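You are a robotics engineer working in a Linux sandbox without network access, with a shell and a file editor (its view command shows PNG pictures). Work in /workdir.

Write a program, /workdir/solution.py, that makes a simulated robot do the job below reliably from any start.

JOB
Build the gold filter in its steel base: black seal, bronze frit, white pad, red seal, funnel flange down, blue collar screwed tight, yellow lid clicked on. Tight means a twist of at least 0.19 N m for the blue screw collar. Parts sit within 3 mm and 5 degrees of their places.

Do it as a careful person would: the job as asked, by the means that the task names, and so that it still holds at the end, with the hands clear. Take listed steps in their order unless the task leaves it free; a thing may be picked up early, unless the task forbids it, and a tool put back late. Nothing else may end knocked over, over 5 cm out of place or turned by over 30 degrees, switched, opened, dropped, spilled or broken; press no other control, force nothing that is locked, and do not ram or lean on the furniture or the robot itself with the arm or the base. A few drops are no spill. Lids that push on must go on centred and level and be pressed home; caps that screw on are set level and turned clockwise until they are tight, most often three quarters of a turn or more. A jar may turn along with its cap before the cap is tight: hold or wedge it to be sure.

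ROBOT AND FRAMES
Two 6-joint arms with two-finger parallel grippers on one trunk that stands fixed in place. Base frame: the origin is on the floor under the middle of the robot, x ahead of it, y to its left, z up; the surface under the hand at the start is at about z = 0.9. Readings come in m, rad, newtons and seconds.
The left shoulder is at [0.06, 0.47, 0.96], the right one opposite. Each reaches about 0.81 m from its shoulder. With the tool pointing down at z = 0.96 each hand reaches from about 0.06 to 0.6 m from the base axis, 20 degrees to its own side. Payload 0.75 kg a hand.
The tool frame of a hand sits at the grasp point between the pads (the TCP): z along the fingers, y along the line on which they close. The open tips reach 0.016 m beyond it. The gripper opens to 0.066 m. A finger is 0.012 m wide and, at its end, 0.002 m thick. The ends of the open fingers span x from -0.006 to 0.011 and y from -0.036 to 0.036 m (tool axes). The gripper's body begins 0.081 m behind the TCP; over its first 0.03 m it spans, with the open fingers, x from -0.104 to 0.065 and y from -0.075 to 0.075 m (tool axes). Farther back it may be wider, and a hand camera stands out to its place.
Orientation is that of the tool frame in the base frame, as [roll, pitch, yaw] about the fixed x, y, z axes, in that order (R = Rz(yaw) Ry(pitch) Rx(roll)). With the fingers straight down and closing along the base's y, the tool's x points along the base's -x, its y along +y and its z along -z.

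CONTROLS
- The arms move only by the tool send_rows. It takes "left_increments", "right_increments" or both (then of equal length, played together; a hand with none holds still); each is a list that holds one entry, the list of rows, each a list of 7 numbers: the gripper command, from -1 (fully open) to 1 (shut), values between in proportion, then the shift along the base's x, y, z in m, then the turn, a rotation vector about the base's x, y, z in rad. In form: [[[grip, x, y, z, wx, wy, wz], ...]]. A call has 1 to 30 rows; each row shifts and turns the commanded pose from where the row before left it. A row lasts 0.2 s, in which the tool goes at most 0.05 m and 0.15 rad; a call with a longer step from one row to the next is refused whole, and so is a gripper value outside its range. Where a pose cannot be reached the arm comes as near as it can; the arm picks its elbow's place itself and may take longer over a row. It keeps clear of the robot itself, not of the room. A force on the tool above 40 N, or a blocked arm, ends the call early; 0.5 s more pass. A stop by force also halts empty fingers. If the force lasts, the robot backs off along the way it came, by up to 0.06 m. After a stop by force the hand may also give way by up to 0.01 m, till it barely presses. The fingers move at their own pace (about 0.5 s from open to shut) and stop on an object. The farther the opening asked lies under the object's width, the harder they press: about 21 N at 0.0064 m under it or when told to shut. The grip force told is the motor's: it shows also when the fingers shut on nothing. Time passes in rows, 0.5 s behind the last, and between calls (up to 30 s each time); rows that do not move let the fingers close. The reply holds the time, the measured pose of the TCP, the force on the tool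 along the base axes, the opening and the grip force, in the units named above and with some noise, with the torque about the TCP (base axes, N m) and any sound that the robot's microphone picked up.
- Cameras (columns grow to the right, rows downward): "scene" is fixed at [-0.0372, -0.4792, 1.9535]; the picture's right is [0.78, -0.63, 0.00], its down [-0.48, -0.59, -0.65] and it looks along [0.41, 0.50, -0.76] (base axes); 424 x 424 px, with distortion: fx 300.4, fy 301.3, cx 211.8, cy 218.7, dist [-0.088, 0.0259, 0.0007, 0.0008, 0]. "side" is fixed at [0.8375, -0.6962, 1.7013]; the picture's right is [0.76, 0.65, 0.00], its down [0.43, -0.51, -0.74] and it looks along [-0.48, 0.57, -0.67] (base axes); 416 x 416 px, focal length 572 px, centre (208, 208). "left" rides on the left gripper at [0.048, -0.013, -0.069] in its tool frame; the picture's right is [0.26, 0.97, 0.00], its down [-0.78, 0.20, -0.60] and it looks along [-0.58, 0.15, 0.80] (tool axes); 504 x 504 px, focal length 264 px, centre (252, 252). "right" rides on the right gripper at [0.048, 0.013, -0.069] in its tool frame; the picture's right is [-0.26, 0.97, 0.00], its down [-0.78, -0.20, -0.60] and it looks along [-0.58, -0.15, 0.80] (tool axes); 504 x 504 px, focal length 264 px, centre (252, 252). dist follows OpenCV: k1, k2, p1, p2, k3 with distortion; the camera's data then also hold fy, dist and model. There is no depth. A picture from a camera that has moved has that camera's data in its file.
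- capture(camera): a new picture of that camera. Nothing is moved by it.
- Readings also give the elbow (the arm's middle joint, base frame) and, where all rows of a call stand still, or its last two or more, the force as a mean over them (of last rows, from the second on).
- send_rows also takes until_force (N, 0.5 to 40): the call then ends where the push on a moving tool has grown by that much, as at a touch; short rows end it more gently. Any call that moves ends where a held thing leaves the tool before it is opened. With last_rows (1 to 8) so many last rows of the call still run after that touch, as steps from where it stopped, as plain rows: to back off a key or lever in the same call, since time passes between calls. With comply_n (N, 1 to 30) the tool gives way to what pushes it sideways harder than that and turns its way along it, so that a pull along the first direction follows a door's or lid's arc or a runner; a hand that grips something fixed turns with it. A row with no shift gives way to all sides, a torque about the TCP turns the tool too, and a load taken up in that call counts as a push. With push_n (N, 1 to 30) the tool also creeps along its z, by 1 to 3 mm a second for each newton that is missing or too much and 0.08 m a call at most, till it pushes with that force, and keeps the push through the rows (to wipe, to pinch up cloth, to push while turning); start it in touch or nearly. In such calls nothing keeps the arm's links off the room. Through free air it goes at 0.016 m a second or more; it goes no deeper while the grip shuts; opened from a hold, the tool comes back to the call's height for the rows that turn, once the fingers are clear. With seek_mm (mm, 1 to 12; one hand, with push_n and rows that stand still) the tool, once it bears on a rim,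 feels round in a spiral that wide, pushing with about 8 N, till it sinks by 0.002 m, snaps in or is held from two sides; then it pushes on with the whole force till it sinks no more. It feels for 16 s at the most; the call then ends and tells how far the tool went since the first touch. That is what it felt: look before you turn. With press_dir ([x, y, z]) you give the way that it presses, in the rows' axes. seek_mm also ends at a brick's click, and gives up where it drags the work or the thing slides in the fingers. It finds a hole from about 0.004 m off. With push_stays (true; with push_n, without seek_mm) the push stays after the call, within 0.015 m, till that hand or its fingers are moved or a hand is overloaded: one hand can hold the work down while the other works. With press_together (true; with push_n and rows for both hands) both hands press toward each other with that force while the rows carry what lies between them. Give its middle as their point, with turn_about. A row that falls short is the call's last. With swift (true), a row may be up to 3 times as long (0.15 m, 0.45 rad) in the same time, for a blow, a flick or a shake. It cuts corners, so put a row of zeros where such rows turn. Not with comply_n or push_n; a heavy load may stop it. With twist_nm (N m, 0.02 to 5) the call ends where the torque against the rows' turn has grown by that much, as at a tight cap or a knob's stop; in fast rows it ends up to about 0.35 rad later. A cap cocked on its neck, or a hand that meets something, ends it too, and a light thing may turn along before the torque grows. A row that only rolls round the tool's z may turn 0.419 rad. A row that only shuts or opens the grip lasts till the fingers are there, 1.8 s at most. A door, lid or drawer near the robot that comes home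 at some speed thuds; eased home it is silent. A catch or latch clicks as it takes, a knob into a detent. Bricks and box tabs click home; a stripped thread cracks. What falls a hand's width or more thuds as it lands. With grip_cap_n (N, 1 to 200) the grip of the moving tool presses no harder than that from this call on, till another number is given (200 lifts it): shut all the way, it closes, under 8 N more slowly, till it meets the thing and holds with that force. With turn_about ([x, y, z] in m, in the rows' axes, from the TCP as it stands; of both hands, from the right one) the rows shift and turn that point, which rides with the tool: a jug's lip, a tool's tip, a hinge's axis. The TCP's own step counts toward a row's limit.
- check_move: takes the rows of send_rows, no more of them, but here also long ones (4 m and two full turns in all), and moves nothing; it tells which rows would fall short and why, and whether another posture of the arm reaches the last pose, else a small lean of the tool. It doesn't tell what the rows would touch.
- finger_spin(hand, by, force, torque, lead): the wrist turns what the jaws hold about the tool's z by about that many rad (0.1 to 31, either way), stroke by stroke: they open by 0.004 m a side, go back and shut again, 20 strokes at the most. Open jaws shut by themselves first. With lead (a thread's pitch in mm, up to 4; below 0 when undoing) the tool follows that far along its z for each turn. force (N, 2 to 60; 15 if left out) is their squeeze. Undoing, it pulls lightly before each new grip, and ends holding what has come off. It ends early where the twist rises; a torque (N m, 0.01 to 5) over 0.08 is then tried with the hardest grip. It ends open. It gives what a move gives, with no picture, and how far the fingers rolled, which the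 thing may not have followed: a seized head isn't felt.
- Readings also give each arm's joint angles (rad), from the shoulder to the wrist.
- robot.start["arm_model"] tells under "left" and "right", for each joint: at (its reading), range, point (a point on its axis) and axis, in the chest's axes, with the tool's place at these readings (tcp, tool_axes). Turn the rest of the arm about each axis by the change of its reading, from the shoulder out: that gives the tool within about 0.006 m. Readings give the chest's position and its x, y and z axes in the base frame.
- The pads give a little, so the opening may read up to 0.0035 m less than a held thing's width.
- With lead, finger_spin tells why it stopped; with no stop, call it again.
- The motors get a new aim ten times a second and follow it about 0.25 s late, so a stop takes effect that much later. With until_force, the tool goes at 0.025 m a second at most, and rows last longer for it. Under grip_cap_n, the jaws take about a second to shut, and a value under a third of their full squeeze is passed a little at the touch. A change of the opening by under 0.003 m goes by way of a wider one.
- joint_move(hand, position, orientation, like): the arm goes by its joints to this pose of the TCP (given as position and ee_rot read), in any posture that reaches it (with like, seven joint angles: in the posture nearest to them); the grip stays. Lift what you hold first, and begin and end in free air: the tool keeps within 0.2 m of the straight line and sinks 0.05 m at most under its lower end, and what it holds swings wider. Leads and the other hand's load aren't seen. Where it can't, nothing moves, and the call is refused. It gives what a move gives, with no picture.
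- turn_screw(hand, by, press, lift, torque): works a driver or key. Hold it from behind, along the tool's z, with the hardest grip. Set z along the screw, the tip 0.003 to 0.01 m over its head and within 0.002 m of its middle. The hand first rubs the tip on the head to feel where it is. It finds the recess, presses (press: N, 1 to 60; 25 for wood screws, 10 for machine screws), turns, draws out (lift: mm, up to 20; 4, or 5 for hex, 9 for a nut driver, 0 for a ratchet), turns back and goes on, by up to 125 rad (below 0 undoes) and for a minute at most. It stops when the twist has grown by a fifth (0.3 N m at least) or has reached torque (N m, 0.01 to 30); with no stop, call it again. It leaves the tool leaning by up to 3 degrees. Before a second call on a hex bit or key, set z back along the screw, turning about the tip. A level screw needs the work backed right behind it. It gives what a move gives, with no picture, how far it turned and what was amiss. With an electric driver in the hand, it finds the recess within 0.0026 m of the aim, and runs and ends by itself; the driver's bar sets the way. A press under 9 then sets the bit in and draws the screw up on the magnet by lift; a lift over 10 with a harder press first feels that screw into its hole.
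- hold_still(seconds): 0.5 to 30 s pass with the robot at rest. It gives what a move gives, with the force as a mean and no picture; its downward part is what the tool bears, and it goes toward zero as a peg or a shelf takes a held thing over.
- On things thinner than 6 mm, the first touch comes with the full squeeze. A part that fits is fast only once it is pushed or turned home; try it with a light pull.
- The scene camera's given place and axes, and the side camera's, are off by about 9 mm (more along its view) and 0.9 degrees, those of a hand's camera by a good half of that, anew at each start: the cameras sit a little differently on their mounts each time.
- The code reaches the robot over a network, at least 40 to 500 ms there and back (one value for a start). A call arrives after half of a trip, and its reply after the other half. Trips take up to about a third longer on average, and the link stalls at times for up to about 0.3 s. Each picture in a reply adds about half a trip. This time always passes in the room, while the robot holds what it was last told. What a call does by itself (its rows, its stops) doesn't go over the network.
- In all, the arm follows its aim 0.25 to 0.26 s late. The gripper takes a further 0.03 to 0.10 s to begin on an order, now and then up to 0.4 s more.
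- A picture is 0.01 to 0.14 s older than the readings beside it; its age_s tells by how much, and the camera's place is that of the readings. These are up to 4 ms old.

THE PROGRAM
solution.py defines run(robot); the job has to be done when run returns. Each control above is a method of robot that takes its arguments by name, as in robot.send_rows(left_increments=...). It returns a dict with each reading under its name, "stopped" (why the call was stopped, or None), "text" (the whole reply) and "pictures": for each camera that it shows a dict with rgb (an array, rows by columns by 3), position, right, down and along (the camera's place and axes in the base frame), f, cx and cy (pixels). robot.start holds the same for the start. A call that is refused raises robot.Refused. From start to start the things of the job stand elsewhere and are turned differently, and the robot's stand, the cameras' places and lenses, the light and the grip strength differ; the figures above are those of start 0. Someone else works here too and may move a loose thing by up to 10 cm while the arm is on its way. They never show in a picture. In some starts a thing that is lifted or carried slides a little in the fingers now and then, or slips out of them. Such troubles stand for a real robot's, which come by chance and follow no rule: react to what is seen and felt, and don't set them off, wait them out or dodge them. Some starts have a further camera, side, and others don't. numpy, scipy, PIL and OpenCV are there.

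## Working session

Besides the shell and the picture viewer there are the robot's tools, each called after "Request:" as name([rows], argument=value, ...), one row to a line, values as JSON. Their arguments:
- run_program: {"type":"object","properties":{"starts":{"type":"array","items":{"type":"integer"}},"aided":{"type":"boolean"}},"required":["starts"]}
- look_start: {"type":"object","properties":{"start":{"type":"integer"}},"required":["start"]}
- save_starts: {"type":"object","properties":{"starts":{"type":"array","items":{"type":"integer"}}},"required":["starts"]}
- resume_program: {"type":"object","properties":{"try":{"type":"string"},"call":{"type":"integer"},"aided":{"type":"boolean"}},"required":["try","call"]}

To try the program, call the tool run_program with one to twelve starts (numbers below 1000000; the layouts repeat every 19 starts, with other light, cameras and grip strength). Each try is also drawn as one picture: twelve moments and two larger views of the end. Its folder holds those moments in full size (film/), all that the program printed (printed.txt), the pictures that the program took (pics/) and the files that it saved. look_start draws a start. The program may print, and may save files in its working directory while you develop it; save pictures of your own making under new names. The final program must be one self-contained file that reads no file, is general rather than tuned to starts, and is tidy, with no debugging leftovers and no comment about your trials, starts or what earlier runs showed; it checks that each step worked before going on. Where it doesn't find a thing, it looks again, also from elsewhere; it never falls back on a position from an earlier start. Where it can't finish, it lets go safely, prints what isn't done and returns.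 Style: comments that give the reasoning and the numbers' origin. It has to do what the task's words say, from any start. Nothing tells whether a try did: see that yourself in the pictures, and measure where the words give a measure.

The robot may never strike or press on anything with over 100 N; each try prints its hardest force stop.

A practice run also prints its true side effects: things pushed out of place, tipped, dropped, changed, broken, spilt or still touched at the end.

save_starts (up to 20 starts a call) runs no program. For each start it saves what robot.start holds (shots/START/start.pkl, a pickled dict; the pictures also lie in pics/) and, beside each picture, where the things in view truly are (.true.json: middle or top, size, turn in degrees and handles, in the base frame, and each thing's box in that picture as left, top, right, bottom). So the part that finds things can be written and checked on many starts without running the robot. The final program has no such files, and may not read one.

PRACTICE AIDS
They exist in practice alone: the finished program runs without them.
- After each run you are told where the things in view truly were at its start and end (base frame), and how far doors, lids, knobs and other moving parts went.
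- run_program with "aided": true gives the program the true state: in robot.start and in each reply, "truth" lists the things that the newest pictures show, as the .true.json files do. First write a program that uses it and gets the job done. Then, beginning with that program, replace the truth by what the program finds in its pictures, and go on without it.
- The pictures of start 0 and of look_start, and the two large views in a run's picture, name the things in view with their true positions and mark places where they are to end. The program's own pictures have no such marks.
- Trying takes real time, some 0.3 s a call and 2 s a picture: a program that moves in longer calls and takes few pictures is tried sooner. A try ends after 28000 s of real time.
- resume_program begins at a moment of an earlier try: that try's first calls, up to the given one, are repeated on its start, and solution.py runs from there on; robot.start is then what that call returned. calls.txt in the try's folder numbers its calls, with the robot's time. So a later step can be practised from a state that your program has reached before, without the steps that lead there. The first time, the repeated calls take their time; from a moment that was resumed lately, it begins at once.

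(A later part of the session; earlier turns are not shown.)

```bash
cd /workdir; cat src/f_job.py
```

```text
# ---------------------------------------------------------------- finding, picking and carrying

SEARCH_ORDER = COLOURFUL + ("black seal", "base", "white pad", "funnel")     # the surest first
VIEWING = BENCH + 0.21           # from this height a hand's camera takes in about 0.4 m of the bench
# Further views, as (y, the hand's tilt in degrees): along the bench, and towards its back and its front.
VIEWS = [(0.02, 20), (0.2, 15), (-0.07, 20), (-0.26, 15),
         (-0.18, 28), (-0.34, 0), (-0.1, -5), (0.1, -5), (0.12, 28), (0.26, 5)]

# For each part: the height at which it is gripped, its width there, the point of the tool that goes there,
# and the squeeze (N). The tips cannot follow a disc into the well, so the deeper the grip, the farther it falls;
# 6.5 mm from the tips leaves it room to slide. The funnel is held at its middle, for it topples if it falls.
GRIPS = {name: (SHAPES[name].height / 2, 37 * MM, np.array([3.5, 0, 9.5]) * MM, 8) for name in DISCS}
GRIPS["funnel"] = (32 * MM, 40 * MM, np.array([3.5, 0, 10]) * MM, 20)
GRIPS["collar"] = (10 * MM, 57 * MM, np.array([3.5, 0, 11]) * MM, 20)
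GRIPS["lid"] = (8 * MM, 47 * MM, np.array([4.5, 0, 12.5]) * MM, 20)
TIP_MIDDLE, TIP_CORNER = np.array([(3.5, 0, 16), (7.5, 0, 16)]) * MM      # a tilted fingertip is lowest at its corner
TILTS = np.arange(0, 53, 4) * DEG            # of the hand; beyond these, its camera would come down on the bench


def block(x, y, z):
    """Points all over a box with these bounds (mm), at most 15 mm apart."""
    steps = [np.linspace(low, high, int((high - low) / 15) + 2) for low, high in (x, y, z)]
    return np.stack(np.meshgrid(*steps), -1).reshape(-1, 3) * MM


# Points to keep clear of things: the open fingers, their rail, the cameras' brackets across it, and the wrist.
HAND = np.vstack([finger_points(np.linspace(a, b, 8), side, FULL_OPENING)
                  for side in (1, -1) for a, b in ((TIP_OUTER, (26, 40, -55)), (TIP_FAR, (-30, 38, -62)))]
                 + [block((-40, 35), (-75, 75), (-125, -81)), block((-104, 65), (-30, 30), (-125, -81)),
                    block((-45, 45), (-40, 40), (-190, -140))])


class Handler:
    """Finding, picking and carrying."""

    def __init__(self, robot):
        self.robot = robot
        self.heard = []                  # the microphone's reports
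        self.right, self.left = Arm(robot, "right", self.heard), Arm(robot, "left", self.heard)
        self.arms = [self.right, self.left]
        self.world = World(self.arms)
        self.things = self.world.things
        self.base = self.things["base"]
        self.arm = None                  # the one at work
        self.picture = None              # its latest
        self.source = None               # where the held part was taken from, and the hand's heading there
        self.tilt = None                 # the hand's tilt
        self.post = None                 # the corner of the hood that the hands must stay clear of
        self.searches = 0

    # -- looking

    def look(self, *things, **options):
        """Takes a picture and tracks these parts in it. Returns which of them were seen."""
        self.picture = self.arm.capture()
        self.world.prepare(self.arm, self.picture)
        return [self.track(thing, **options) for thing in things]

    def measure(self, thing, **options):
        return self.world.measure(self.arm, self.picture, thing, **options)

    def track(self, thing, **options):
        return self.world.track(self.arm, self.picture, thing, **options)

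    def take_stock(self, picture):
        """Tracks or discovers every loose part in a view from above."""
        self.picture = picture
        self.world.prepare(self.arm, picture)
        for name in SEARCH_ORDER:
            thing = self.things[name]
            if thing.holder is None and not (thing.known and self.track(thing, in_view=0.7)):
                self.world.discover(self.arm, picture, thing)

    def view_from(self, y, tilt):
        self.call(self.left if y > 0 else self.right)
        self.rise()
        axes = tool_axes(0, tilt * DEG)
        # Each search looks from another height than the one before, so that glare and clutter fall elsewhere.
        height = VIEWING - 0.025 * (self.searches % 3)
        self.arm.go(self.raised(np.array([0.33, y, height]), axes, self.cruise(), 0.25), axes)

    def survey(self):
        for y in (-0.16, 0.1):
            self.view_from(y, 10)
            arm = self.arm
            picture = arm.capture(at_rest=True)
            first = Picture(self.robot.start["pictures"][arm.side], arm.last_seen_from, picture.opening)
            arm.mount = fit_mount([picture, first], *arm.given_mount)
            self.take_stock(first)
            self.take_stock(picture)
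            arm.bench = find_bench(picture)[0]
        self.post = find_post(picture)
        self.sweep(list(self.things.values()), VIEWS)

    def sweep(self, wanted, views):
        """Looks over the bench from one place after another until these parts are found."""
        for view in views:
            if all(thing.known for thing in wanted):
                return
            self.view_from(*view)
            self.take_stock(self.arm.capture())
        self.searches += 1

    def find_again(self, thing):
        """Looks for a lost part near the hand first, then all over the bench. Returns whether it was found."""
        y = np.clip(self.arm.pose()[0][1], -0.3, 0.25)
        self.sweep([thing], [(y, 10), (y, -8)] + sorted(VIEWS, key=lambda view: abs(view[0] - y)))
        return thing.known

    # -- getting about

    def held(self):
        return next((thing for thing in self.things.values() if thing.holder is self.arm), None)

    def cruise(self):
        """The tool's height for crossing the bench: what hangs lowest stays 35 mm over the tallest part."""
        standing = [thing for thing in self.things.values() if thing.known and thing.holder not in self.arms]
        tallest = max([BENCH + RIM] + [thing.pose()[0][2] + thing.shape.height for thing in standing])
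        hang = self.arm.pose()[0][2] - self.held().pose()[0][2] if self.held() else 0
        return tallest + 0.035 + max(hang, 0.02)

    def park(self):
        place = np.array([0.24, 0.38 if self.arm is self.left else -0.38, BENCH + 0.24])
        self.rise()
        self.arm.go(place, tool_axes(self.arm.heading(place), 0))

    def arms_by_readiness(self):
        return sorted(self.arms, key=lambda arm: arm is not self.arm)

    def call(self, arm):
        """One arm works at a time; the other waits at its side."""
        if self.arm is not arm:
            self.arm = self.left if arm is self.right else self.right
            self.park()
            self.arm = arm

    def raised(self, place, axes, height, bend=0.5):
        """The tool's place at this height over another, drawn in towards the shoulder till the elbow has this bend."""
        inward = unit((self.arm.shoulder - place) * (1, 1, 0))
        for back in np.arange(0, 0.2, 0.01):
            above = np.r_[place[:2], max(height, place[2])] + inward * back
            joints = self.arm.solve(above, axes, near=self.arm.posture(above, axes))
            if joints is not None and joints[ELBOW] > bend:
                return above
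        raise Setback(f"the {self.arm.side} arm cannot get above {np.round(place, 3)}")

    def way_up(self):
        """The stops from here to the height for crossing, straight up at first."""
        (place, axes), cruise = self.arm.pose(), self.cruise()
        return [(self.raised(place, axes, height), axes) for height in (min(place[2] + 0.04, cruise), cruise)
                if place[2] < cruise - 0.01]

    def through(self, stops, pace=0.03):
        path = []
        for stop in stops:
            path += self.arm.line(*stop, pace=pace, start=path[-1] if path else None)
        self.arm.follow(path)

    def rise(self):
        self.through(self.way_up())

    def travel(self, place, axes, height):
        """Over everything to the given height above a pose of the tool."""
        goal = self.raised(place, axes, height)
        stops = [(goal, axes)]
        if flat(goal - self.arm.pose()[0]) > 0.03:
            stops = self.way_up() + [(self.raised(place, axes, self.cruise()), axes)] + stops
        self.through(stops)

    # -- planning a grip

    def assembly(self):
        return [thing for thing in self.things.values() if self.base in (thing, thing.holder)]

    def clearance(self, place, axes, but):
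        """How far the hand stays from the other parts and the hood's post at this pose."""
        points = place + HAND @ axes.T
        least = 1.0 if self.post is None else (self.post - points[:, :2]).max(1).min()
        for thing in self.things.values():
            if thing.known and thing not in but:
                at = thing.pose()[0]
                # The base's spout stands out to 72 mm, in a direction that is not tracked.
                for radius, top in ([(0.072, 0.018), (0.05, 0.028), (0.024, RIM)] if thing is self.base
                                    else [(thing.shape.radius, thing.shape.height)]):
                    beside, over = np.linalg.norm((points - at)[:, :2], axis=1) - radius, points[:, 2] - at[2] - top
                    least = min(least, np.maximum(beside, over).min())
        return least

    def strain(self, arm, places, axes, point, but):
        """What speaks against bringing a point of the tool to these places, which lie over one another."""
        postures = [arm.solve(place, axes, point, arm.posture(place, axes)) for place in places]
        bend = min(0 if joints is None else joints[ELBOW] for joints in postures)
        # An elbow bent by 0.55 rad has 2 cm of reach in hand; under 0.85 rad, fine moves grow coarse.
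        if bend < 0.55:
            return np.inf
        place = places[0] - axes @ point
        bumps = sum(flat(at - place) < 0.04 and angle(turned[:, 1], axes[:, 1]) < 25 * DEG for at, turned in arm.bumps)
        return 1.5 * max(0, 0.85 - bend) + 100 * max(0, 0.015 - self.clearance(place, axes, but)) + 2 * bumps

    def best_heading(self, arm, places, tilt, point, but, lie=np.eye(3)):
        """(cost, heading) for bringing a point of the tool to these places, with the hand leaning as the part does."""
        best = (np.inf, None)
        for swerve in np.array([0, 15, -15, 30, -30, 50, -50, 75, -75]) * DEG:
            if abs(swerve) / 4 < best[0]:
                heading = arm.heading(places[0]) + swerve
                axes = lie @ tool_axes(heading, tilt)
                # Across a slope, the lower finger would meet the bench.
                cost = abs(swerve) / 4 + 3 * abs(axes[2, 1]) + self.strain(arm, places, axes, point, but)
                if cost < best[0]:
                    best = (cost, heading)
        return best

    def heading_at_base(self, arm, thing, tilt, heights):
        height, _, point, _ = GRIPS[thing.name]
        places = [self.base.pose((0, 0, z + height))[0] for z in heights]
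        return self.best_heading(arm, places, tilt, point, self.assembly() + [thing])

    def plan(self, thing, heights):
        """Arm, tilt and heading to pick a part with, so that its underside can then be at these heights over the base.

        The part has to stay level, so the tilt that the farther of the two places needs holds for both.
        """
        height, _, point, _ = GRIPS[thing.name]
        source = thing.pose((0, 0, height))[0]
        best = (np.inf, None)
        for arm in self.arms:
            for tilt in TILTS:
                cost = tilt + 2 * tilt ** 2 + (arm is not self.arm) * 0.05
                if cost < best[0]:
                    cost += self.heading_at_base(arm, thing, tilt, heights)[0]
                if cost < best[0]:
                    extra, heading = self.best_heading(arm, [source, source + UP * 0.03], tilt, point, [thing], thing.lie())
                    if cost + extra < best[0]:
                        best = (cost + extra, (arm, tilt, heading))
        if best[1] is None:
            raise Trouble(f"neither arm reaches both the {thing.name} and the base")
        return best[1]

    # -- picking

    def approach(self, thing, heights):
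        """Brings an open hand over a part, ready for the grip. Returns its heading and its axes."""
        height, _, point, _ = GRIPS[thing.name]
        arm, self.tilt, heading = self.plan(thing, heights)
        axes = thing.lie() @ tool_axes(heading, self.tilt)
        self.call(arm)
        arm.grip = OPEN
        place = thing.pose((0, 0, height))[0]
        self.travel(place - axes @ point, axes, place[2] + 0.08)
        return heading, axes

    def study(self, thing, heights):
        """Finds how a fallen part leans. In any one picture, its mirror image about the line of sight fits as well."""
        def merit(fit):
            elsewhere = np.mean([search(picture, thing.shape, fit.place, fit.axes, 10, 0.015)[0] for picture in pictures])
            return fit.merit() + elsewhere + 0.1 * (angle(fit.axes[:, 2], UP) < 6 * DEG)     # most things fall flat

        pictures = [self.picture]
        thing.axes = np.eye(3)
        for _ in range(2):
            self.approach(thing, heights)
            self.look()
            self.world.put(thing, thing.place, np.eye(3), 5 * MM, 5 * MM, 20 * DEG)
            fit = max((self.measure(thing, tilts=[tilt]) for tilt in ANY_TILT), key=merit)
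            self.world.accept(self.arm, self.picture, fit)
            pictures.append(self.picture)
        thing.may_lean = False

    def pick(self, thing, heights):
        """Takes a part up, with a grip that can bring it to these heights over the base."""
        height, width, point, squeeze = GRIPS[thing.name]

        def target():
            if not self.look(thing)[0]:
                thing.lose()
                raise Setback("it is not where it was")
            return thing.pose((0, 0, height))[0]

        if thing.may_lean:
            self.study(thing, heights)
        heading, axes = self.approach(thing, heights)
        arm, lean = self.arm, angle(thing.axes[:, 2], UP)
        top = UP * (thing.shape.height - height + thing.shape.radius * np.sin(lean))
        self.world.doubt(thing, 1 * MM, 0.3 * MM, 0.2 * DEG)
        arm.go(target() + top + UP * 0.02, axes, point, pace=0.02)
        place = target()
        fallen = thing.name in DISCS and abs(thing.place[2] - BENCH - PEDESTAL) > 4 * MM and lean < 15 * DEG
        if fallen:
            point = TIP_CORNER
        arm.settle(place + top + UP * 0.012, axes, point, 1.5 * MM, 5 * MM)
        arm.go(place, axes, point, pace=0.008)
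        for _ in range(4):
            place = target()
            miss = place - arm.pose(point)[0]
            if flat(miss) < 1.2 * MM and abs(miss[2]) < (1.0 if thing.name in DISCS else 2.0) * MM:
                break
            arm.settle(place, axes, point, 1.0 * MM, 0.9 * MM)
        if fallen:
            # Off its post, a disc leaves no room under it: the tips have to rest on what it lies on.
            arm.press(2, 2)
        self.source = (thing.place, heading)
        arm.set_grip(SHUT, grip_cap_n=squeeze)
        if not arm.holds(width):
            thing.lose()
            raise Setback("the fingers missed it")
        arm.width = width
        # The fingers draw the part into their middle.
        at, turned = arm.pose()
        drawn = turned[:, 1] * ((place - at) @ turned[:, 1])
        self.world.put(thing, thing.place - drawn, thing.axes, 1 * MM, 1 * MM, 3 * DEG, arm)
        arm.shift(UP * 0.025, pace=0.008)
        self.look()
        self.check_hold(thing)

    def check_hold(self, thing):
        """Finds the part in the fingers, in the latest picture. It may have slid or pivoted between the pads.

        A slide along the line of sight hardly spoils the old pose's fit, so both guesses are always tried.
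        """
        world = self.world
        self.picture.unmask()            # the camera looks between the fingers, so they hide nothing that they hold
        world.doubt(thing, 0.15 * MM, 0.15 * MM, 0.4 * DEG)
        stayed, sure = self.measure(thing), world.P.copy()
        world.doubt(thing, 3 * MM, 3 * MM, 8 * DEG)
        pivot = thing.axes[1, :2]
        fit = self.measure(thing, tilts=[pivot * turn * DEG for turn in (0, 8, -8, 16, -16)])
        slid = fit.support >= stayed.support and np.linalg.norm(fit.place - stayed.place) > 1.5 * MM
        if stayed.support > fit.support - 0.1 and stayed.surprise < 4 and not slid:
            fit, world.P = stayed, sure
        # A third of a seal's edges lie black on black and may not show at all.
        if fit.support < 0.42 or fit.in_view < 0.15:
            raise Setback("it is not seen in the fingers")
        world.accept(self.arm, self.picture, fit)

    def level_axes(self, thing, heading):
        """The tool's axes that set the held part's axis upright, along the base's."""
        axes = tool_axes(heading, self.tilt)
        return rot(swing(axes @ thing.axes[:, 2], self.base.axes[:, 2])) @ axes

    def put_back(self, thing):
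        """Sets the held part down where it was taken from. It may have slid in the fingers, so this goes by touch."""
        place, heading = self.source
        axes = self.level_axes(thing, heading)
        self.travel(place - axes @ thing.place, axes, place[2] - (axes @ thing.place)[2] + 0.025)
        self.arm.settle(place + UP * 0.008, axes, thing.place, 1.5 * MM, 3 * MM)
        self.arm.press(2)
        self.arm.set_grip(OPEN)
```

```bash
cd /workdir; cat src/g_steps.py
```

```text
# ---------------------------------------------------------------- the steps

# Heights of each part's underside over the bench when it is in place. The four discs make a stack of 12 mm
# on the well's floor; the funnel's spigot stands on that; the collar's ledge closes on the flange.
SEATS = dict(zip(DISCS, WELL_FLOOR + np.cumsum([0] + [SHAPES[name].height for name in DISCS])))
SEATS.update({"funnel": 56 * MM, "collar": 50 * MM, "lid": 108 * MM})
FUNNEL_TOP = 116 * MM
LEDGE = 16 * MM                  # from the collar's underside up to its ledge
COLLAR_LEAN = 5 * DEG            # at 8 degrees the ledge, 4 mm thick, would wedge on the tube
READS_HIGH = 1.2 * MM            # from above, the base's rounded edges make it seem this much lower than it is
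THREAD_TOP = 54 * MM             # where the collar rests before it is turned
THREAD = 720 * DEG               # two turns of 2 mm from there to its seat; the twist builds up over the last 25 degrees
OVER_COLLAR = 22 * MM * UP       # from the grip on the collar to where the open fingers are free of it
TIGHT = 0.19                     # N m, from the task
TWIST_FRICTION = 0.11            # N m: about the most that the wrist reads while the collar turns freely

# The lowest height to which the hand brings each part, and the height that the part has to get over first.
WAYS_IN = {name: (RIM, RIM + 4 * MM) for name in DISCS}
WAYS_IN.update({"funnel": (SEATS["funnel"], RIM), "collar": (THREAD_TOP, FUNNEL_TOP), "lid": (SEATS["lid"], FUNNEL_TOP)})


class Job(Handler):
    """The seven parts, in their order. Each is picked, set on the base, and then checked and made fast."""

    def __init__(self, robot):
        super().__init__(robot)
        self.funnel = self.things["funnel"]
        self.turned = 0.0                # how far the collar has been screwed on

    def over_base(self, thing):
        """The part's place in the frame of the base, and its tilt against it."""
        place, axes = thing.pose()
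        return (place - self.base.place) @ self.base.axes, angle(axes[:, 2], self.base.axes[:, 2])

    def height(self, thing):
        return self.over_base(thing)[0][2]

    def look_at_work(self, but=None):
        """Tracks the base, the tall parts on it and the part in the hand."""
        standing = [thing for thing in self.assembly() if thing.name not in DISCS and thing is not but]
        if not any(self.look(*standing, in_view=0.12)):
            self.world.doubt(self.base, 6 * MM, 0, 0)
            fit = max((self.measure(thing) for thing in standing), key=lambda fit: fit.merit(in_view=0.12))
            # From some sides steel shows faint edges: a poor fit counts if this wider search leads to the same place,
            # or if so much of the outline is in view that it cannot be chance.
            if fit.merit(in_view=0.12) < (0.43 if flat(fit.correction) < 2 * MM else 0.65 - 0.15 * fit.in_view):
                self.base.lose()
                raise Setback("the base is not where it was")
            self.world.accept(self.arm, self.picture, fit)
        if self.held():
            self.check_hold(self.held())

    def carry(self, thing, heights):
        """Brings the held part over the base, to the upper of these heights. Returns the hand's heading."""
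        self.call(thing.holder)
        heading = self.heading_at_base(self.arm, thing, self.tilt, heights)[1]
        if heading is None:
            raise Setback("this grip does not reach the base")
        axes = self.level_axes(thing, heading)
        # A tilted hand's camera looks ahead, so the hand stops short at first to have the base in view.
        above = self.base.pose((0, 0, heights[1] + 0.02))[0] - axes @ thing.place - axes[:, 2] * (0.07, 0.07, 0)
        self.travel(above, axes, above[2])
        self.world.doubt(self.base, 1 * MM, 0.2 * MM, 0.1 * DEG)
        self.look_at_work()
        self.hover(thing, heading, self.base, heights[1] - 3 * MM, 3 * MM, 5 * MM)
        return heading

    def hover(self, thing, heading, guide, height, sideways, upright, lean=0.0):
        """Holds the part at this height on the axis of the guide (base or funnel), as checked in a picture.

        A lean lowers the side that is nearer to the arm.
        """
        def target():
            return guide.pose((0, 0, height - (0 if guide is self.base else self.height(guide))))[0]

        for _ in range(5):
            axes = self.level_axes(thing, heading) @ rot([0, -lean, 0])
            self.arm.settle(target(), axes, thing.place, 0.8 * sideways, 0.8 * upright)
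            self.look_at_work()
            miss = target() - thing.pose()[0]
            if flat(miss) < sideways and abs(miss[2]) < upright:
                return

    def sink(self, thing, goal):
        """Lowers the held part past this height. Where it catches, it feels for the way under a light push."""
        self.arm.shift(UP * (goal - 2 * MM - self.height(thing)), pace=0.003)
        for options in (None, {}, {"seek_mm": 2.5}, {"seek_mm": 4}):
            if options is not None:
                self.arm.press(8 if options else 5, 5, **options)
            self.world.doubt(thing, 0.3 * MM, 0.5 * MM, 1 * DEG)
            self.look_at_work()
            if self.height(thing) < goal:
                return True
        return False

    def expect(self, thing, height, looseness=1):
        """Takes a part to be on the base at this height. The doubts are those of its play there, times the looseness."""
        doubts = looseness * np.array([0.7 * MM, 1.5 * MM, 1.5 * DEG])
        self.world.put(thing, *self.base.pose((0, 0, height)), *doubts, self.base)

    def let_go(self, thing, height):
        self.arm.set_grip(OPEN)
        self.expect(thing, height)

    def stand_back(self):
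        """Takes the open hand up and back, so that its camera has the whole work in view."""
        place, axes = self.arm.pose()
        if place[2] < self.cruise() + 0.03:
            stops = [self.raised(place + step, axes, 0, 0.25) for step in (UP * 0.015, (UP - axes[:, 2]) * 0.025)]
            self.through([(stop, axes) for stop in stops], 0.01)

    def inspect(self, thing, heights):
        """Finds a tall part on the base, near one of these heights. Returns its height and whether it is true."""
        def merit(guess):
            self.expect(thing, *guess)
            return self.measure(thing).merit(in_view=0.2) - 0.015 * guess[1]

        for _ in range(3):
            self.stand_back()
            self.look_at_work(but=thing)
            self.expect(thing, *max([(height, looseness) for height in heights for looseness in (1, 4)], key=merit))
            # Halfway between the support of a part that is there and of the base's own edges.
            if self.track(thing, in_view=0.2, support=0.58 if thing.shape.clear else 0.72):
                place, tilt = self.over_base(thing)
                return place[2] - READS_HIGH, flat(place) < 2.5 * MM and tilt < 4 * DEG
        thing.lose()
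        raise Setback("it is not on the base")

    def take_off(self, thing, why):
        """Counts a part that sits badly as loose, so that it is picked from where it is and set on anew."""
        self.world.put(thing, *thing.pose(), 1 * MM, 2 * MM, 4 * DEG)
        raise Setback(why)

    def reach_over(self, point):
        """Brings the fingertips 30 mm over a point of the base's frame. Returns their lowest point and the hand's axes."""
        places = [self.base.pose(point + UP * over)[0] for over in (0, 0.03)]
        for arm in self.arms_by_readiness():
            for tilt in TILTS:
                tips = TIP_CORNER if tilt > 5 * DEG else TIP_MIDDLE
                heading = self.best_heading(arm, places, tilt, tips, self.assembly())[1]
                if heading is not None:
                    axes = tool_axes(heading, tilt)
                    self.call(arm)
                    self.travel(places[1] - axes @ tips, axes, 0)
                    return tips, axes
        raise Setback("the base is out of reach")

    def poke(self, point, force, drag=None):
        """Presses the shut fingertips down at a point of the base's frame, and may drag them on from there."""
        tips, axes = self.reach_over(point)
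        arm = self.arm
        self.look_at_work()
        arm.set_grip(SHUT, grip_cap_n=200)
        arm.settle(self.base.pose(point + UP * 0.012)[0], axes, tips, 1 * MM, 3 * MM)
        arm.go(self.base.pose(point + UP * 0.002)[0], axes, tips, pace=0.003)
        arm.press(force, 10)
        place = arm.pose(tips)[0]
        if drag is not None and place[2] > self.base.pose((0, 0, RIM - 3 * MM))[0][2]:
            arm.go(place + drag, axes, tips, pace=0.002, **pushing(4))
        arm.shift(UP * 0.03, pace=0.01)
        arm.set_grip(OPEN)

    # -- discs

    def set_disc(self, thing, heading):
        """The fingers do not fit into the well beside a disc, so it is let go just over the rim."""
        corners = np.vstack([finger_points([TIP_NEAR, TIP_FAR], side, self.arm.opening) for side in (1, -1)])
        overhang = max(0, -((corners - thing.place) @ thing.axes[:, 2]).min())
        self.hover(thing, heading, self.base, RIM + overhang + 2.5 * MM, 0.9 * MM, 1.8 * MM)
        self.let_go(thing, SEATS[thing.name])

    def lie_of(self, thing):
        """The best fit of a disc in the well, lying flat or leaning on the rim; None if it is not there.

        It cannot jam farther down, for even its diagonal is shorter than the well is wide.
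        """
        seat, radius = SEATS[thing.name], thing.shape.radius
        poses = [(0, UP * seat, np.eye(3))]
        for turn in np.arange(0, 360, 30) * DEG:
            for overhang in np.array([0, 3, 8]) * MM:
                side = rot(UP * turn)[:, 0]
                axes = rot(np.cross(side, UP) * np.arcsin((RIM - seat) / (2 * radius - overhang)))
                poses.append((0.05, side * 20 * MM + UP * RIM - axes @ side * (radius - overhang), axes))
        walls = [(self.base.shape, *self.base.pose())]
        doubt = np.diag(np.repeat([0.8 * MM, 2 * DEG], [3, 2]) ** 2)
        # Bare steel may mirror something dark, so the black seal has to show its edges as well as its colour.
        best = (0.5 if thing.name == "black seal" else 0, None)
        for handicap, place, axes in poses:
            place, axes = self.base.pose(place)[0], self.base.axes @ axes
            colour = face_colour(self.picture, thing.shape, place, axes, walls)
            # The well's shade may darken the disc.
            if colour is not None and in_range(colour - self.arm.bench + [(0, 0, 0), (0.5, 0, 0)], thing.shape).any():
                fit = Fit(self.picture, thing.shape.sunk, place, axes, doubt, np.zeros(5), walls, 1)
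                best = max(best, (fit.support - 0.03 * fit.surprise - handicap, fit), key=lambda item: item[0])
        return best[1]

    def secure_disc(self, thing):
        """A leaning disc is pressed down at its high edge, and drawn off the rim."""
        unseen = 0
        for force in (6, 8, 10, 12, 12, 12):
            self.stand_back()
            self.look_at_work()
            fit = self.lie_of(thing)
            if fit is None:
                unseen += 1
                if unseen == 2:
                    thing.lose()
                    raise Setback("it is not in the well")
                continue
            normal = fit.axes[:, 2] @ self.base.axes
            if angle(normal, UP) < 4.5 * DEG:
                return
            uphill = unit(UP - normal * normal[2])
            top = (fit.place - self.base.place) @ self.base.axes + normal * thing.shape.height
            self.poke(top + uphill * 16 * MM, force, drag=unit(uphill * (1, 1, 0)) * -15 * MM)
        print(f"{thing.name}: may still lean a little; the funnel's seat will tell")

    # -- funnel

    def set_funnel(self, thing, heading):
        for _ in range(3):
            self.hover(thing, heading, self.base, RIM + 5 * MM, 0.9 * MM, 2 * MM)
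            if self.sink(thing, RIM - 1 * MM):
                self.arm.press(6, 5)
                self.let_go(thing, SEATS["funnel"])
                return
        raise Setback("it does not go into the well")

    def secure_funnel(self, thing):
        height, true = self.inspect(thing, [SEATS["funnel"], RIM])
        # On the rim, or on a disc that is askew, it would stand 4 mm high; glare on the base can add 2 mm.
        if height > SEATS["funnel"] + 2.7 * MM or not true:
            self.take_off(thing, "it does not stand in the well")

    # -- collar

    def thread_on(self, collar, heading):
        """Brings the collar's ledge over the funnel's top. Returns whether it got past.

        The skirt has 3.7 mm of play round the tube, but the ledge only 0.5 mm, and feeling for the way
        would drag the loose funnel along. So the collar leans: its low side passes the tube with room
        to spare, and is drawn up against it on the way down, which leaves all the play to the high side.
        """
        self.hover(collar, heading, self.funnel, FUNNEL_TOP - LEDGE + 6 * MM, 0.8 * MM, 2 * MM, COLLAR_LEAN)
        top, outward = self.funnel.pose((0, 0, self.funnel.shape.height))[0], rot(UP * heading)[:, 0]
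        ledge = collar.place + collar.axes[:, 2] * LEDGE
        leaning, level = self.arm.pose()[1], self.level_axes(collar, heading)
        self.through([(top + (outward * out - UP * down) * MM, axes, ledge)
                      for out, down, axes in ((-1.5, 2, leaning), (1.5, 6, leaning), (0.5, 11, level))], 0.002)
        self.world.doubt(self.funnel, 0.4 * MM, 0, 1 * DEG)
        self.look_at_work()
        return self.height(collar) < FUNNEL_TOP - LEDGE - 1.5 * MM

    def set_collar(self, thing, heading):
        self.hover(thing, heading, self.funnel, FUNNEL_TOP + 7 * MM, 1.5 * MM, 3 * MM, COLLAR_LEAN)
        if not any(self.thread_on(thing, heading) for _ in range(8)):
            raise Setback("it does not go over the funnel")
        # The tube guides it over the neck better than the soft arm does.
        self.hover(thing, heading, self.base, RIM + 4 * MM, 1 * MM, 3 * MM)
        self.let_go(thing, THREAD_TOP)

    def stroke_range(self, centre, point):
        """The arm and the least tilt with which a hand can swing widely round the collar, and the ends of that swing."""
        places = [centre, centre + OVER_COLLAR]
        for tilt in TILTS:
            for arm in self.arms_by_readiness():
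                middle = arm.heading(centre)
                for half in np.array([45, 40, 35, 30]) * DEG:
                    if all(np.isfinite(self.strain(arm, places, tool_axes(middle + end, tilt), point, self.assembly()))
                           for end in (half, -half)):
                        return arm, tilt, middle + half, middle - half
        raise Trouble("the collar is out of reach for turning")

    def facing(self):
        """The hand's heading, from its closing line."""
        across = self.arm.pose()[1][:, 1]
        return np.arctan2(-across[0], across[1])

    def arc(self, turn, centre, point, step, start=None):
        """Joint readings that turn the hand about the base's axis, with a point of the tool at this centre."""
        path = [self.arm.joints if start is None else start]
        axes = self.arm.true(path[0])[1]
        for share in np.linspace(0, 1, int(abs(turn) / step) + 2)[1:]:
            path += self.arm.line(centre, rot(self.base.axes[:, 2] * turn * share) @ axes, point, start=path[-1])[-1:]
        return path[1:]

    def grip_collar(self, collar, axes):
        """Comes down round the collar from just over it, and takes it with the hardest grip: it must not slide."""
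        arm = self.arm
        height, width, point, _ = GRIPS["collar"]
        self.look_at_work()
        centre = self.base.pose((0, 0, self.height(collar) + height))[0]
        arm.settle(centre + OVER_COLLAR, axes, point, 2 * MM, 5 * MM)
        arm.go(centre, axes, point, pace=0.008)
        arm.settle(centre, axes, point, 1 * MM, 2.5 * MM)
        arm.set_grip(SHUT, grip_cap_n=200)
        if not arm.holds(width):
            raise Setback("the fingers missed it")

    def stroke(self, last, twists):
        """Turns the collar clockwise up to the hand's last heading, and notes the twist near the thread's end.

        A push of 5 N starts the thread, and lets the base's friction hold 0.5 N m instead of 0.3.
        """
        arm, point = self.arm, GRIPS["collar"][2]
        free = THREAD - 50 * DEG - self.turned
        while not tight(twists) and self.facing() > last + 5 * DEG:
            before, centre = self.facing(), arm.pose(point)[0]
            if free > 10 * DEG:
                arm.follow(self.arc(-min(free, before - last), centre, point, 0.1), twist_nm=0.3, **pushing(5))
                free = 0
            else:
                arm.send(arm.rows([arm.joints] + self.arc(-6 * DEG, centre, point, 2.1 * DEG)), **pushing(5))
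                twists.append(arm.reply[arm.side + "_moment"][2])
            self.turned += before - self.facing()

    def secure_collar(self, collar):
        height, _, point, _ = GRIPS["collar"]
        resting = THREAD_TOP - (THREAD_TOP - SEATS["collar"]) * min(self.turned / THREAD, 1)
        if self.inspect(collar, [resting, RIM, FUNNEL_TOP - LEDGE, FUNNEL_TOP])[0] > RIM + 5 * MM:
            self.take_off(collar, "it is stuck on the funnel")
        centre = collar.pose((0, 0, height))[0]
        arm, tilt, first, last = self.stroke_range(centre, point)
        axes = tool_axes(first, tilt)
        self.call(arm)
        self.travel(centre - axes @ point, axes, centre[2] + 0.06)
        twists = []
        while True:
            self.grip_collar(collar, axes)
            self.stroke(last, twists)
            arm.set_grip(OPEN)
            self.world.doubt(self.base, 2 * MM, 0.1 * MM, 0.1 * DEG)
            self.world.doubt(collar, 0.3 * MM, 2 * MM, 1 * DEG)
            if tight(twists) or self.turned > THREAD + 120 * DEG:
                break
            # The hand turns back above the collar, where its fingers are 13 mm clear of the tube.
            centre = arm.pose(point)[0] + OVER_COLLAR
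            lift = arm.line(centre, arm.pose()[1], point, pace=0.012)
            arm.follow(lift + self.arc(first - self.facing(), centre, point, 0.1, lift[-1]))
        height, true = self.inspect(collar, [SEATS["collar"], THREAD_TOP, RIM])
        if not (tight(twists) and true and height < SEATS["collar"] + 2.5 * MM):
            # The count of turns is no longer to be trusted: from here on, feel for the end all the way.
            self.turned = THREAD - 50 * DEG
            raise Setback("it is not screwed home")
        print(f"collar: turned by {self.turned / DEG:.0f} degrees, twist {max(twists):.2f} N m")

    # -- lid

    def clicked(self):
        """Whether the lid was last heard to click on rather than to pop off."""
        heard = " ".join(self.heard)
        return max(heard.rfind("snap"), heard.rfind("click")) > heard.rfind("pop")

    def set_lid(self, thing, heading):
        self.heard.clear()
        for _ in range(3):
            self.hover(thing, heading, self.funnel, FUNNEL_TOP + 5 * MM, 0.7 * MM, 2 * MM)
            if self.sink(thing, FUNNEL_TOP - 2 * MM):
                # It clicks at 10 to 20 N. The pads bear 15 N at most without sliding; the fingertips can do the rest.
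                self.arm.press(12)
                self.let_go(thing, SEATS["lid"])
                return
        raise Setback("it does not go onto the funnel")

    def secure_lid(self, thing):
        """The last millimetre does not show, so the lid is always pressed home, and harder if no click is heard."""
        heights = [SEATS["lid"], FUNNEL_TOP - 4 * MM, FUNNEL_TOP]
        height = self.inspect(thing, heights)[0]
        for force in (20, 26):
            if flat(self.over_base(thing)[0]) > 4 * MM and not self.clicked():
                self.take_off(thing, "it lies off the funnel's middle")
            self.poke(UP * (height + thing.shape.height), force)
            height = self.inspect(thing, heights)[0]
            if self.clicked():
                return
        # With one side caught on the funnel's rim it stands 4 mm high; that shows better from above than its tilt.
        if height > SEATS["lid"] + 2.5 * MM:
            self.take_off(thing, "it does not click on")

    # -- all of it

    def recover(self, thing):
        """Frees the hand after a setback, unless it is only the base that has to be looked for."""
        if thing.holder is not self.arm:
            self.arm.set_grip(OPEN)
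        elif self.arm.width is None:
            self.arm.set_grip(OPEN)
            thing.lose()
        elif flat(self.over_base(thing)[0]) < 0.01 and self.height(thing) < WAYS_IN[thing.name][1] - 4 * MM:
            self.let_go(thing, SEATS[thing.name])
        elif self.base.known:
            self.put_back(thing)
            thing.lose()

    def locate(self, thing):
        """Looks for the base and for a part, if they are lost. A part that is not on the bench may be on the base."""
        if not self.base.known and not self.find_again(self.base):
            raise Setback("the base is not to be seen")
        if not thing.known and not self.find_again(thing):
            self.expect(thing, SEATS[thing.name])
            self.reach_over(UP * (WAYS_IN[thing.name][1] - 0.01))

    def install(self, thing):
        set_on, secure = {"funnel": (self.set_funnel, self.secure_funnel), "collar": (self.set_collar, self.secure_collar),
                          "lid": (self.set_lid, self.secure_lid)}.get(thing.name, (self.set_disc, self.secure_disc))
        lowest, entry = WAYS_IN[thing.name]
        heights = (lowest, entry + 0.02)
        for attempt in range(8):
            try:
                if attempt:
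                    self.recover(thing)
                self.locate(thing)
                if thing.holder is None:
                    self.pick(thing, heights)
                if thing.holder is not self.base:
                    set_on(thing, self.carry(thing, heights))
                secure(thing)
                return
            except Setback as setback:
                print(f"{thing.name}: {setback}; trying again")
        raise Trouble(f"the {thing.name} could not be put in place")

    def finish(self):
        """Sets down what a hand still holds, and takes the hands clear."""
        for thing in self.things.values():
            if thing.holder in self.arms and thing.holder.width is not None:
                self.call(thing.holder)
                self.put_back(thing)
        self.arm.set_grip(OPEN)
        self.park()


def tight(twists):
    """The joints stick and slip, so one high reading proves little: it takes three, or two if one is twice the need."""
    firm = [twist for twist in twists if twist > TIGHT + TWIST_FRICTION]
    return len(firm) >= 3 or (len(firm) == 2 and max(firm) > 2 * TIGHT + TWIST_FRICTION)


def run(robot):
    job = Job(robot)
    waiting = list(SEATS)
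    try:
        job.survey()
        while waiting:
            job.install(job.things[waiting[0]])
            waiting.pop(0)
    except Exception as trouble:         # whatever it was, the hands still have to let go and get clear
        print(f"Stopped: {trouble}. Not done: {', '.join(waiting)}.")
    try:
        job.finish()
    except (Trouble, Setback) as trouble:
        print(f"The hand could not be parked: {trouble}.")
```

```bash
cd /workdir; python build.py; cat dev/tail.py dev/all.py dev/rep.py dev/load.py tools/ed.py tools/raw.py; cat dev/thr.py
```

```text
# ================================================================ development harness
import pickle as _pk, os as _os, sys as _sys, time as _time, traceback as _tb
np.set_printoptions(precision=3, suppress=True, linewidth=200)
TN={"base":"steel filter base","black seal":"black seal","bronze frit":"bronze frit","white pad":"white filter pad","red seal":"red seal","funnel":"clear filter funnel","collar":"blue screw collar","lid":"yellow funnel lid"}
_DETAIL=[]
def detail(*a): _DETAIL.append(' '.join(map(str,a)))
_print=print
def print(*a,**k):
    detail(*a); _print(*a,**k)
class Proxy:
    def __init__(s, robot, first=0):
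        s.robot, s.start, s.n, s.log, s.truth, s.clock = robot, robot.start, first, [], {}, 0; s.Refused = robot.Refused
    def __getattr__(s, name):
        def f(**k):
            r = getattr(s.robot, name)(**k); s.n += 1
            if r.get('truth'): s.truth = {t['name']: t for t in r['truth']}
            if name != 'capture':
                s.clock = r.get('clock')
                s.log.append((s.n, name, k, {a: b for a, b in r.items() if a not in ('pictures', 'truth')}))
                L = r['text'].split('\n'); i = max(j for j, l in enumerate(L) if l.startswith('chest axes'))
                side = 'left' if 'left_increments' in k else 'right'
                detail('   [%d]' % s.n, name, side[0], len(k.get(side + '_increments', [[]])[0]), {a: b for a, b in k.items() if 'incr' not in a and a not in ('press_dir', 'turn_about')} or '', 'p', r[side + '_position'], 'F', r[side + '_wrist_force'], 'Mz', r[side + '_moment'][2], 'w', r[side + '_gripper_width'], *L[i + 1:])
            return r
        return f
def snapshot(job):
    w = job.world
    return dict(P=w.P.copy(), working=job.arm and job.arm.side,
        arms={a.side: {k: (list(v) if isinstance(v, list) else v) for k, v in vars(a).items() if k not in ('robot',)} | {'reply': None} for a in job.arms},
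        things={n: {k: (v.copy() if isinstance(v, np.ndarray) else v) for k, v in vars(t).items() if k not in ('shape',)} | dict(holder=None if t.holder is None else getattr(t.holder, 'side', 'base')) for n, t in w.things.items()},
        extra={k: v for k, v in vars(job).items() if (isinstance(v, (int, float, str, bool, dict, set)) or k in ('source', 'post')) and k != 'things'})
def restore(job, s):
    job.world.P = s['P'].copy(); A = {a.side: a for a in job.arms}; A['base'] = job.base; A[None] = None
    job.arm = A[s['working']]; vars(job).update(s['extra'])
    for k, v in s['arms'].items(): vars(A[k]).update(v)
    job.left.heard = job.right.heard = job.heard
    for n, t in s['things'].items(): vars(job.things[n]).update(t, holder=A[t['holder']])
def true_place(truth, name):
    t = truth.get(TN[name])
    if not t: return None
    c = np.array(t['centre'], float)
    if name == 'base': y = np.radians(t['yaw']); c[:2] -= 0.011 * np.array([-np.sin(y), np.cos(y)])
    return c
def harness(robot, cls, resume=None):
    px = Proxy(robot)
    if resume:
        ck = _pk.load(open('/workdir/runs/' + resume[0] + '/marks.pkl', 'rb')); start0 = ck['start']; m = ck[resume[1]]
        px.start = start0; job = cls(px); restore(job, m['state']); px.n = m['n']; job.kw = m['kw']
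    else: start0 = robot.start; job = cls(px)
    marks = {'start': start0}; looks = []
    def mark(name, **kw):
        while name in marks: name += '+'
        marks[name] = dict(n=px.n, state=snapshot(job), kw=kw); detail('MARK', repr(name), 'call', px.n, 't', px.clock, kw)
    job.mark = mark
    W = job.world; prep, meas = W.prepare, W.measure
    def prepare(arm, p):
        looks.append(dict(n=px.n, side=arm.side, jpg=cv2.imencode('.png', p.raw['rgb'])[1], cam={k: p.raw[k] for k in ('f', 'cx', 'cy')}, joints=p.joints, opening=p.opening, state=snapshot(job), fits=[], truth=px.truth))
        prep(arm, p)
    def measure(arm, p, thing, *a, **k):
        f = meas(arm, p, thing, *a, **k)
        if k.get('tilts') is not None and len(k['tilts']) == 1 and 'hint' not in k: return f
        if f.in_view > 0:
            L = Outline(p, W.laden(thing), f.place, f.axes, W.others(thing))
            looks[-1]['fits'].append(dict(name=thing.name, pixels=L.pixels, groups=L.groups, support=f.support, in_view=f.in_view, surprise=f.surprise, corr=f.correction, place=f.place, axes=f.axes, eye=p.eye, cam=p.axes))
        extra = ''
        if thing.holder is not None and job.base.known:
            o, t = job.over_base(thing); extra = 'over %s %.1f' % ((o * 1000).round(1), t / DEG)
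        t = px.truth.get(TN[thing.name]); b = true_place(px.truth, 'base')
        if t and thing.holder is not None and b is not None: extra += ' TRUE %s tilt %s' % (((true_place(px.truth, thing.name) - b + UP * (0.03 - thing.shape.height / 2)) * 1000).round(0), t['tilt'])
        elif t: extra += ' TRUE %s yaw %s tilt %s' % (t['centre'], t['yaw'], t['tilt'])
        detail('  [%d] L%d %s %-11s view %.2f sup %.2f surp %.1f' % (px.n, len(looks) - 1, arm.side[0], thing.name, f.in_view, f.support, f.surprise), (f.correction[:3] * 1000).round(1), (f.correction[3:] / DEG).round(1), extra)
        return f
    W.prepare, W.measure = prepare, measure
    init = Picture.__init__
    def pinit(s, data, *a): init(s, data, *a); s.raw = data
    Picture.__init__ = pinit
    def wrap(name, before=None, after=None):
        fn = getattr(job, name)
        def g(*a, **k):
            if before: before(*a)
            r = fn(*a, **k)
            if after: after(r, *a)
            return r
        setattr(job, name, g)
    wrap('install', lambda t: mark(t.name))
    wrap('carry', lambda t, *a: mark('carry ' + t.name), lambda r, t, *a: mark('above ' + t.name, heading=r))
    for n in ('disc', 'funnel', 'collar', 'lid'): wrap('secure_' + n, lambda t: mark('secure ' + t.name))
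    wrap('recover', lambda t: mark('recover ' + t.name))
    wrap('stroke', None, lambda r, last, tw: detail('STROKE', round(job.turned / DEG), tw))
    def well(r, t):
        looks[-1]['well'] = t.name; tt = px.truth.get(TN[t.name]); b = true_place(px.truth, 'base')
        lean = r and round(angle(r.axes[:, 2], job.base.axes[:, 2]) / DEG, 1)
        (detail if r is not None and lean < 3 and not (tt and tt['tilt'] > 2) else print)('WELL', t.name, 'L%d' % (len(looks) - 1), lean, r and round(r.support, 2), tt and b is not None and ('TRUE', ((true_place(px.truth, t.name) - b + UP * (0.03 - t.shape.height / 2)) * 1000).round(0), tt['tilt']))
    wrap('lie_of', None, well)
    was = {}
    def slid(r, t):
        d = (t.place - was['p']) * 1000; a = angle(t.axes[:, 2], was['a']) / DEG
        if (np.linalg.norm(d) > 2.5 or a > 6) and was['sd'] < 0.9: print('SLID', t.name, 'call', px.n, d.round(1), round(a))
    wrap('check_hold', lambda t: was.update(p=t.place.copy(), a=t.axes[:, 2].copy(), sd=np.sqrt(job.world.P[t.index[0], t.index[0]]) * 1000), slid)
    wrap('plan', None, lambda r, t, *a: detail('PLAN', t.name, r[0].side, 'tilt', round(r[1] / DEG), 'heading', round(r[2] / DEG)))
    wrap('let_go', lambda t, *a: detail('LET GO', t.name, (job.over_base(t)[0] * 1000).round(1), round(job.over_base(t)[1] / DEG, 1)))
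    def finish():
        Picture.__init__ = init
        _pk.dump(marks, open('marks.pkl', 'wb')); _pk.dump(dict(looks=looks, calls=px.log, start=start0), open('log.pkl', 'wb'))
        open('detail.txt', 'w').write('\n'.join(_DETAIL) + '\n')
    return job, px, finish
def guarded(robot, body, resume=None):
    job, px, finish = harness(robot, Job, resume); t = _time.process_time()
    try: body(job, px)
    except Exception: print(_tb.format_exc()[-700:])
    finally: print('cpu %.0f' % (_time.process_time() - t)); finish()
def rest(job, first):
    names = list(SEATS)
    for n in names[names.index(first):]: job.install(job.things[n])
    job.finish()
_run = run
def run(robot):
    def body(job, px):
        cls = globals()['Job']; globals()['Job'] = lambda r: job
        def logged(fn):
            def g(*a):
                try: return fn(*a)
                except (Trouble, Setback): raise
                except Exception: print(_tb.format_exc()[-900:]); raise
            return g
        job.install, job.survey = logged(job.install), logged(job.survey)
        try: _run(px)
        finally: globals()['Job'] = cls
    guarded(robot, body)
exec(open('/workdir/dev/load.py').read())
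exec(open('/workdir/dev/tail.py').read())
def replay(run,i):
    D=pickle.load(open(glob.glob(f'/workdir/runs/{run}*')[0]+'/log.pkl','rb'))
    class R: pass
    r=R(); r.start=D['start']; job=Job(r); l=D['looks'][i]; restore(job,l['state'])
    arm=getattr(job,l['side']); p=Picture(dict(rgb=cv2.imdecode(l['jpg'],1),**l['cam']),l['joints'],l['opening']); job.world.prepare(arm,p); job.arm=arm; job.picture=p
    return job,arm,p,l
def showfit(job,p,l,th,f,size=600,box=None):
    L=Outline(p,th.shape,f.place,f.axes,job.world.others(th))
    off,found=p.nearest_edges(L.pixels,L.normals,1.5,L.signs,th.shape.tint)
    ok=found&(abs(off)<0.9)
    return draw(cv2.imdecode(l['jpg'],1),[L.pixels[~ok],L.pixels[ok]],size=size,box=box,text=f'{th.name} {f.support:.2f} {f.in_view:.2f}')
import sys,glob,pickle,json,time
sys.path[:0]=['/workdir/dev','/workdir/tools']
for _f in sorted(glob.glob('/workdir/src/[a-y]_*.py')): exec(compile(open(_f).read(),_f,'exec'))
from mont import mont
np.set_printoptions(precision=4,suppress=True,linewidth=200)
def rpy(a): return Rotation.from_euler('xyz',a).as_matrix()
def draw(rgb,pts,box=None,size=500,mask=None,text=''):
    pts=[p for p in pts if len(p)]
    if box is None:
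        allp=np.vstack(pts); lo=allp.min(0)-10; hi=allp.max(0)+10; w=max(hi-lo); c=(lo+hi)/2
    else: c=np.array(box[:2]); w=box[2]
    k=size/w; M=np.array([[k,0,size/2-k*c[0]],[0,k,size/2-k*c[1]]])
    im=np.ascontiguousarray(rgb[:,:,::-1]).astype(np.uint8)
    if mask is not None: im[mask==0,1]=im[mask==0,1]//2+40
    im=cv2.warpAffine(im,M,(size,size),flags=cv2.INTER_CUBIC)
    C=[(0,0,255),(0,255,0),(255,0,255),(255,255,0),(0,255,255),(255,0,0),(0,128,255),(255,255,255)]
    for j,p in enumerate(pts):
        for u in p: cv2.circle(im,tuple((np.round((u*k+M[:,2])*8)).astype(int).tolist()),8,C[j%len(C)],-1,cv2.LINE_AA,3)
    cv2.putText(im,text,(3,14),0,.45,(0,0,0),3); cv2.putText(im,text,(3,14),0,.45,(0,255,255),1)
    return im
TN={"base":"steel filter base","black seal":"black seal","bronze frit":"bronze frit","white pad":"white filter pad","red seal":"red seal","funnel":"clear filter funnel","collar":"blue screw collar","lid":"yellow funnel lid"}
def layout(s):
    T={}
    for f in glob.glob(f'/workdir/shots/{s%19}/pics/*.true.json'):
        for t in json.load(open(f))['things']: T[t['name']]=t
    o={}
    for k,n in TN.items():
        if n not in T: continue
        t=T[n]; c=np.array(t['centre']); c[2]=t['foot_top_z'][0]
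        if k=='base': y=np.radians(t['yaw']); c[:2]-=0.011*np.array([-np.sin(y),np.cos(y)])
        o[k]=c
    return o
def sub(f,a,b,n=1):
    s=open(f).read(); assert s.count(a)>=1,(f,a); assert n==0 or s.count(a)==n,(f,a,s.count(a)); open(f,'w').write(s.replace(a,b))
H='/workdir/src/a_head.py'; B='/workdir/src/b_shapes.py'; V='/workdir/src/c_vision.py'; W='/workdir/src/e_world.py'; J='/workdir/src/f_job.py'; G='/workdir/src/g_steps.py'; A='/workdir/src/d_arm.py'
"raw.py run first last [size cols]: montage of the hand pictures of a run"
import sys,glob,cv2,numpy as np
run,a,b=sys.argv[1],int(sys.argv[2]),int(sys.argv[3]); s=int(sys.argv[4]) if len(sys.argv)>4 else 300; c=int(sys.argv[5]) if len(sys.argv)>5 else 4
F=sorted(glob.glob(f'/workdir/runs/{run}*/pics/*.png'))
F=[f for f in F if a<=int(f.split('/')[-1][:3])<=b]
ims=[]
for f in F:
    im=cv2.resize(cv2.imread(f),(s,s),interpolation=cv2.INTER_AREA); cv2.putText(im,f.split('/')[-1][:-4],(3,14),0,0.5,(0,255,255),1); ims.append(im)
while len(ims)%c: ims.append(np.zeros_like(ims[0]))
cv2.imwrite('/workdir/view/a.png',np.vstack([np.hstack(ims[i:i+c]) for i in range(0,len(ims),c)])); print(len(F))
VARIANTS = {'A': (5, [(-1.5, 2, 5), (1.5, 6, 5), (0.5, 11, 0)]),
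            'B': (10, [(-2.5, 0, 10), (1.5, 0.5, 10), (1.5, 3.5, 5), (1, 7, 1), (0.5, 11, 0)]),
            'C': (8, [(-2, 0, 8), (2.5, 0.5, 8), (2, 5, 4), (0.5, 11, 0)])}
def thread(job, collar, heading, v):
    lean, stops = VARIANTS[v]
    job.hover(collar, heading, job.funnel, FUNNEL_TOP - LEDGE + 6 * MM, 0.8 * MM, 2 * MM, lean * DEG)
    top, outward = job.funnel.pose((0, 0, job.funnel.shape.height))[0], rot(UP * heading)[:, 0]
    ledge = collar.place + collar.axes[:, 2] * LEDGE
    level = job.level_axes(collar, heading)
    job.through([(top + (outward * out - UP * down) * MM, level @ rot([0, -t * DEG, 0]), ledge) for out, down, t in stops], 0.002)
    job.world.doubt(job.funnel, 0.4 * MM, 0, 1 * DEG)
    job.look_at_work()
    return job.height(collar) < FUNNEL_TOP - LEDGE - 1.5 * MM
def run(robot):
    def body(job, px):
        job.survey(); job.install(job.funnel); c = job.things['collar']
        heights = (THREAD_TOP, FUNNEL_TOP + 0.02); job.pick(c, heights); heading = job.carry(c, heights)
        job.hover(c, heading, job.funnel, FUNNEL_TOP + 7 * MM, 1.5 * MM, 3 * MM, COLLAR_LEAN)
        R = {v: '' for v in VARIANTS}
        try:
            for k in range(15):
                v = list(VARIANTS)[k % len(VARIANTS)]; detail('TRY', v)
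                ok = thread(job, c, heading, v); R[v] += '+' if ok else '-'
                job.arm.shift(UP * (FUNNEL_TOP - LEDGE + 6 * MM - job.height(c)), pace=0.004)
                job.world.doubt(job.funnel, 0.4 * MM, 0.5 * MM, 1 * DEG)
        finally: print('tilt', round(job.tilt / DEG), R)
    guarded(robot, body)
```

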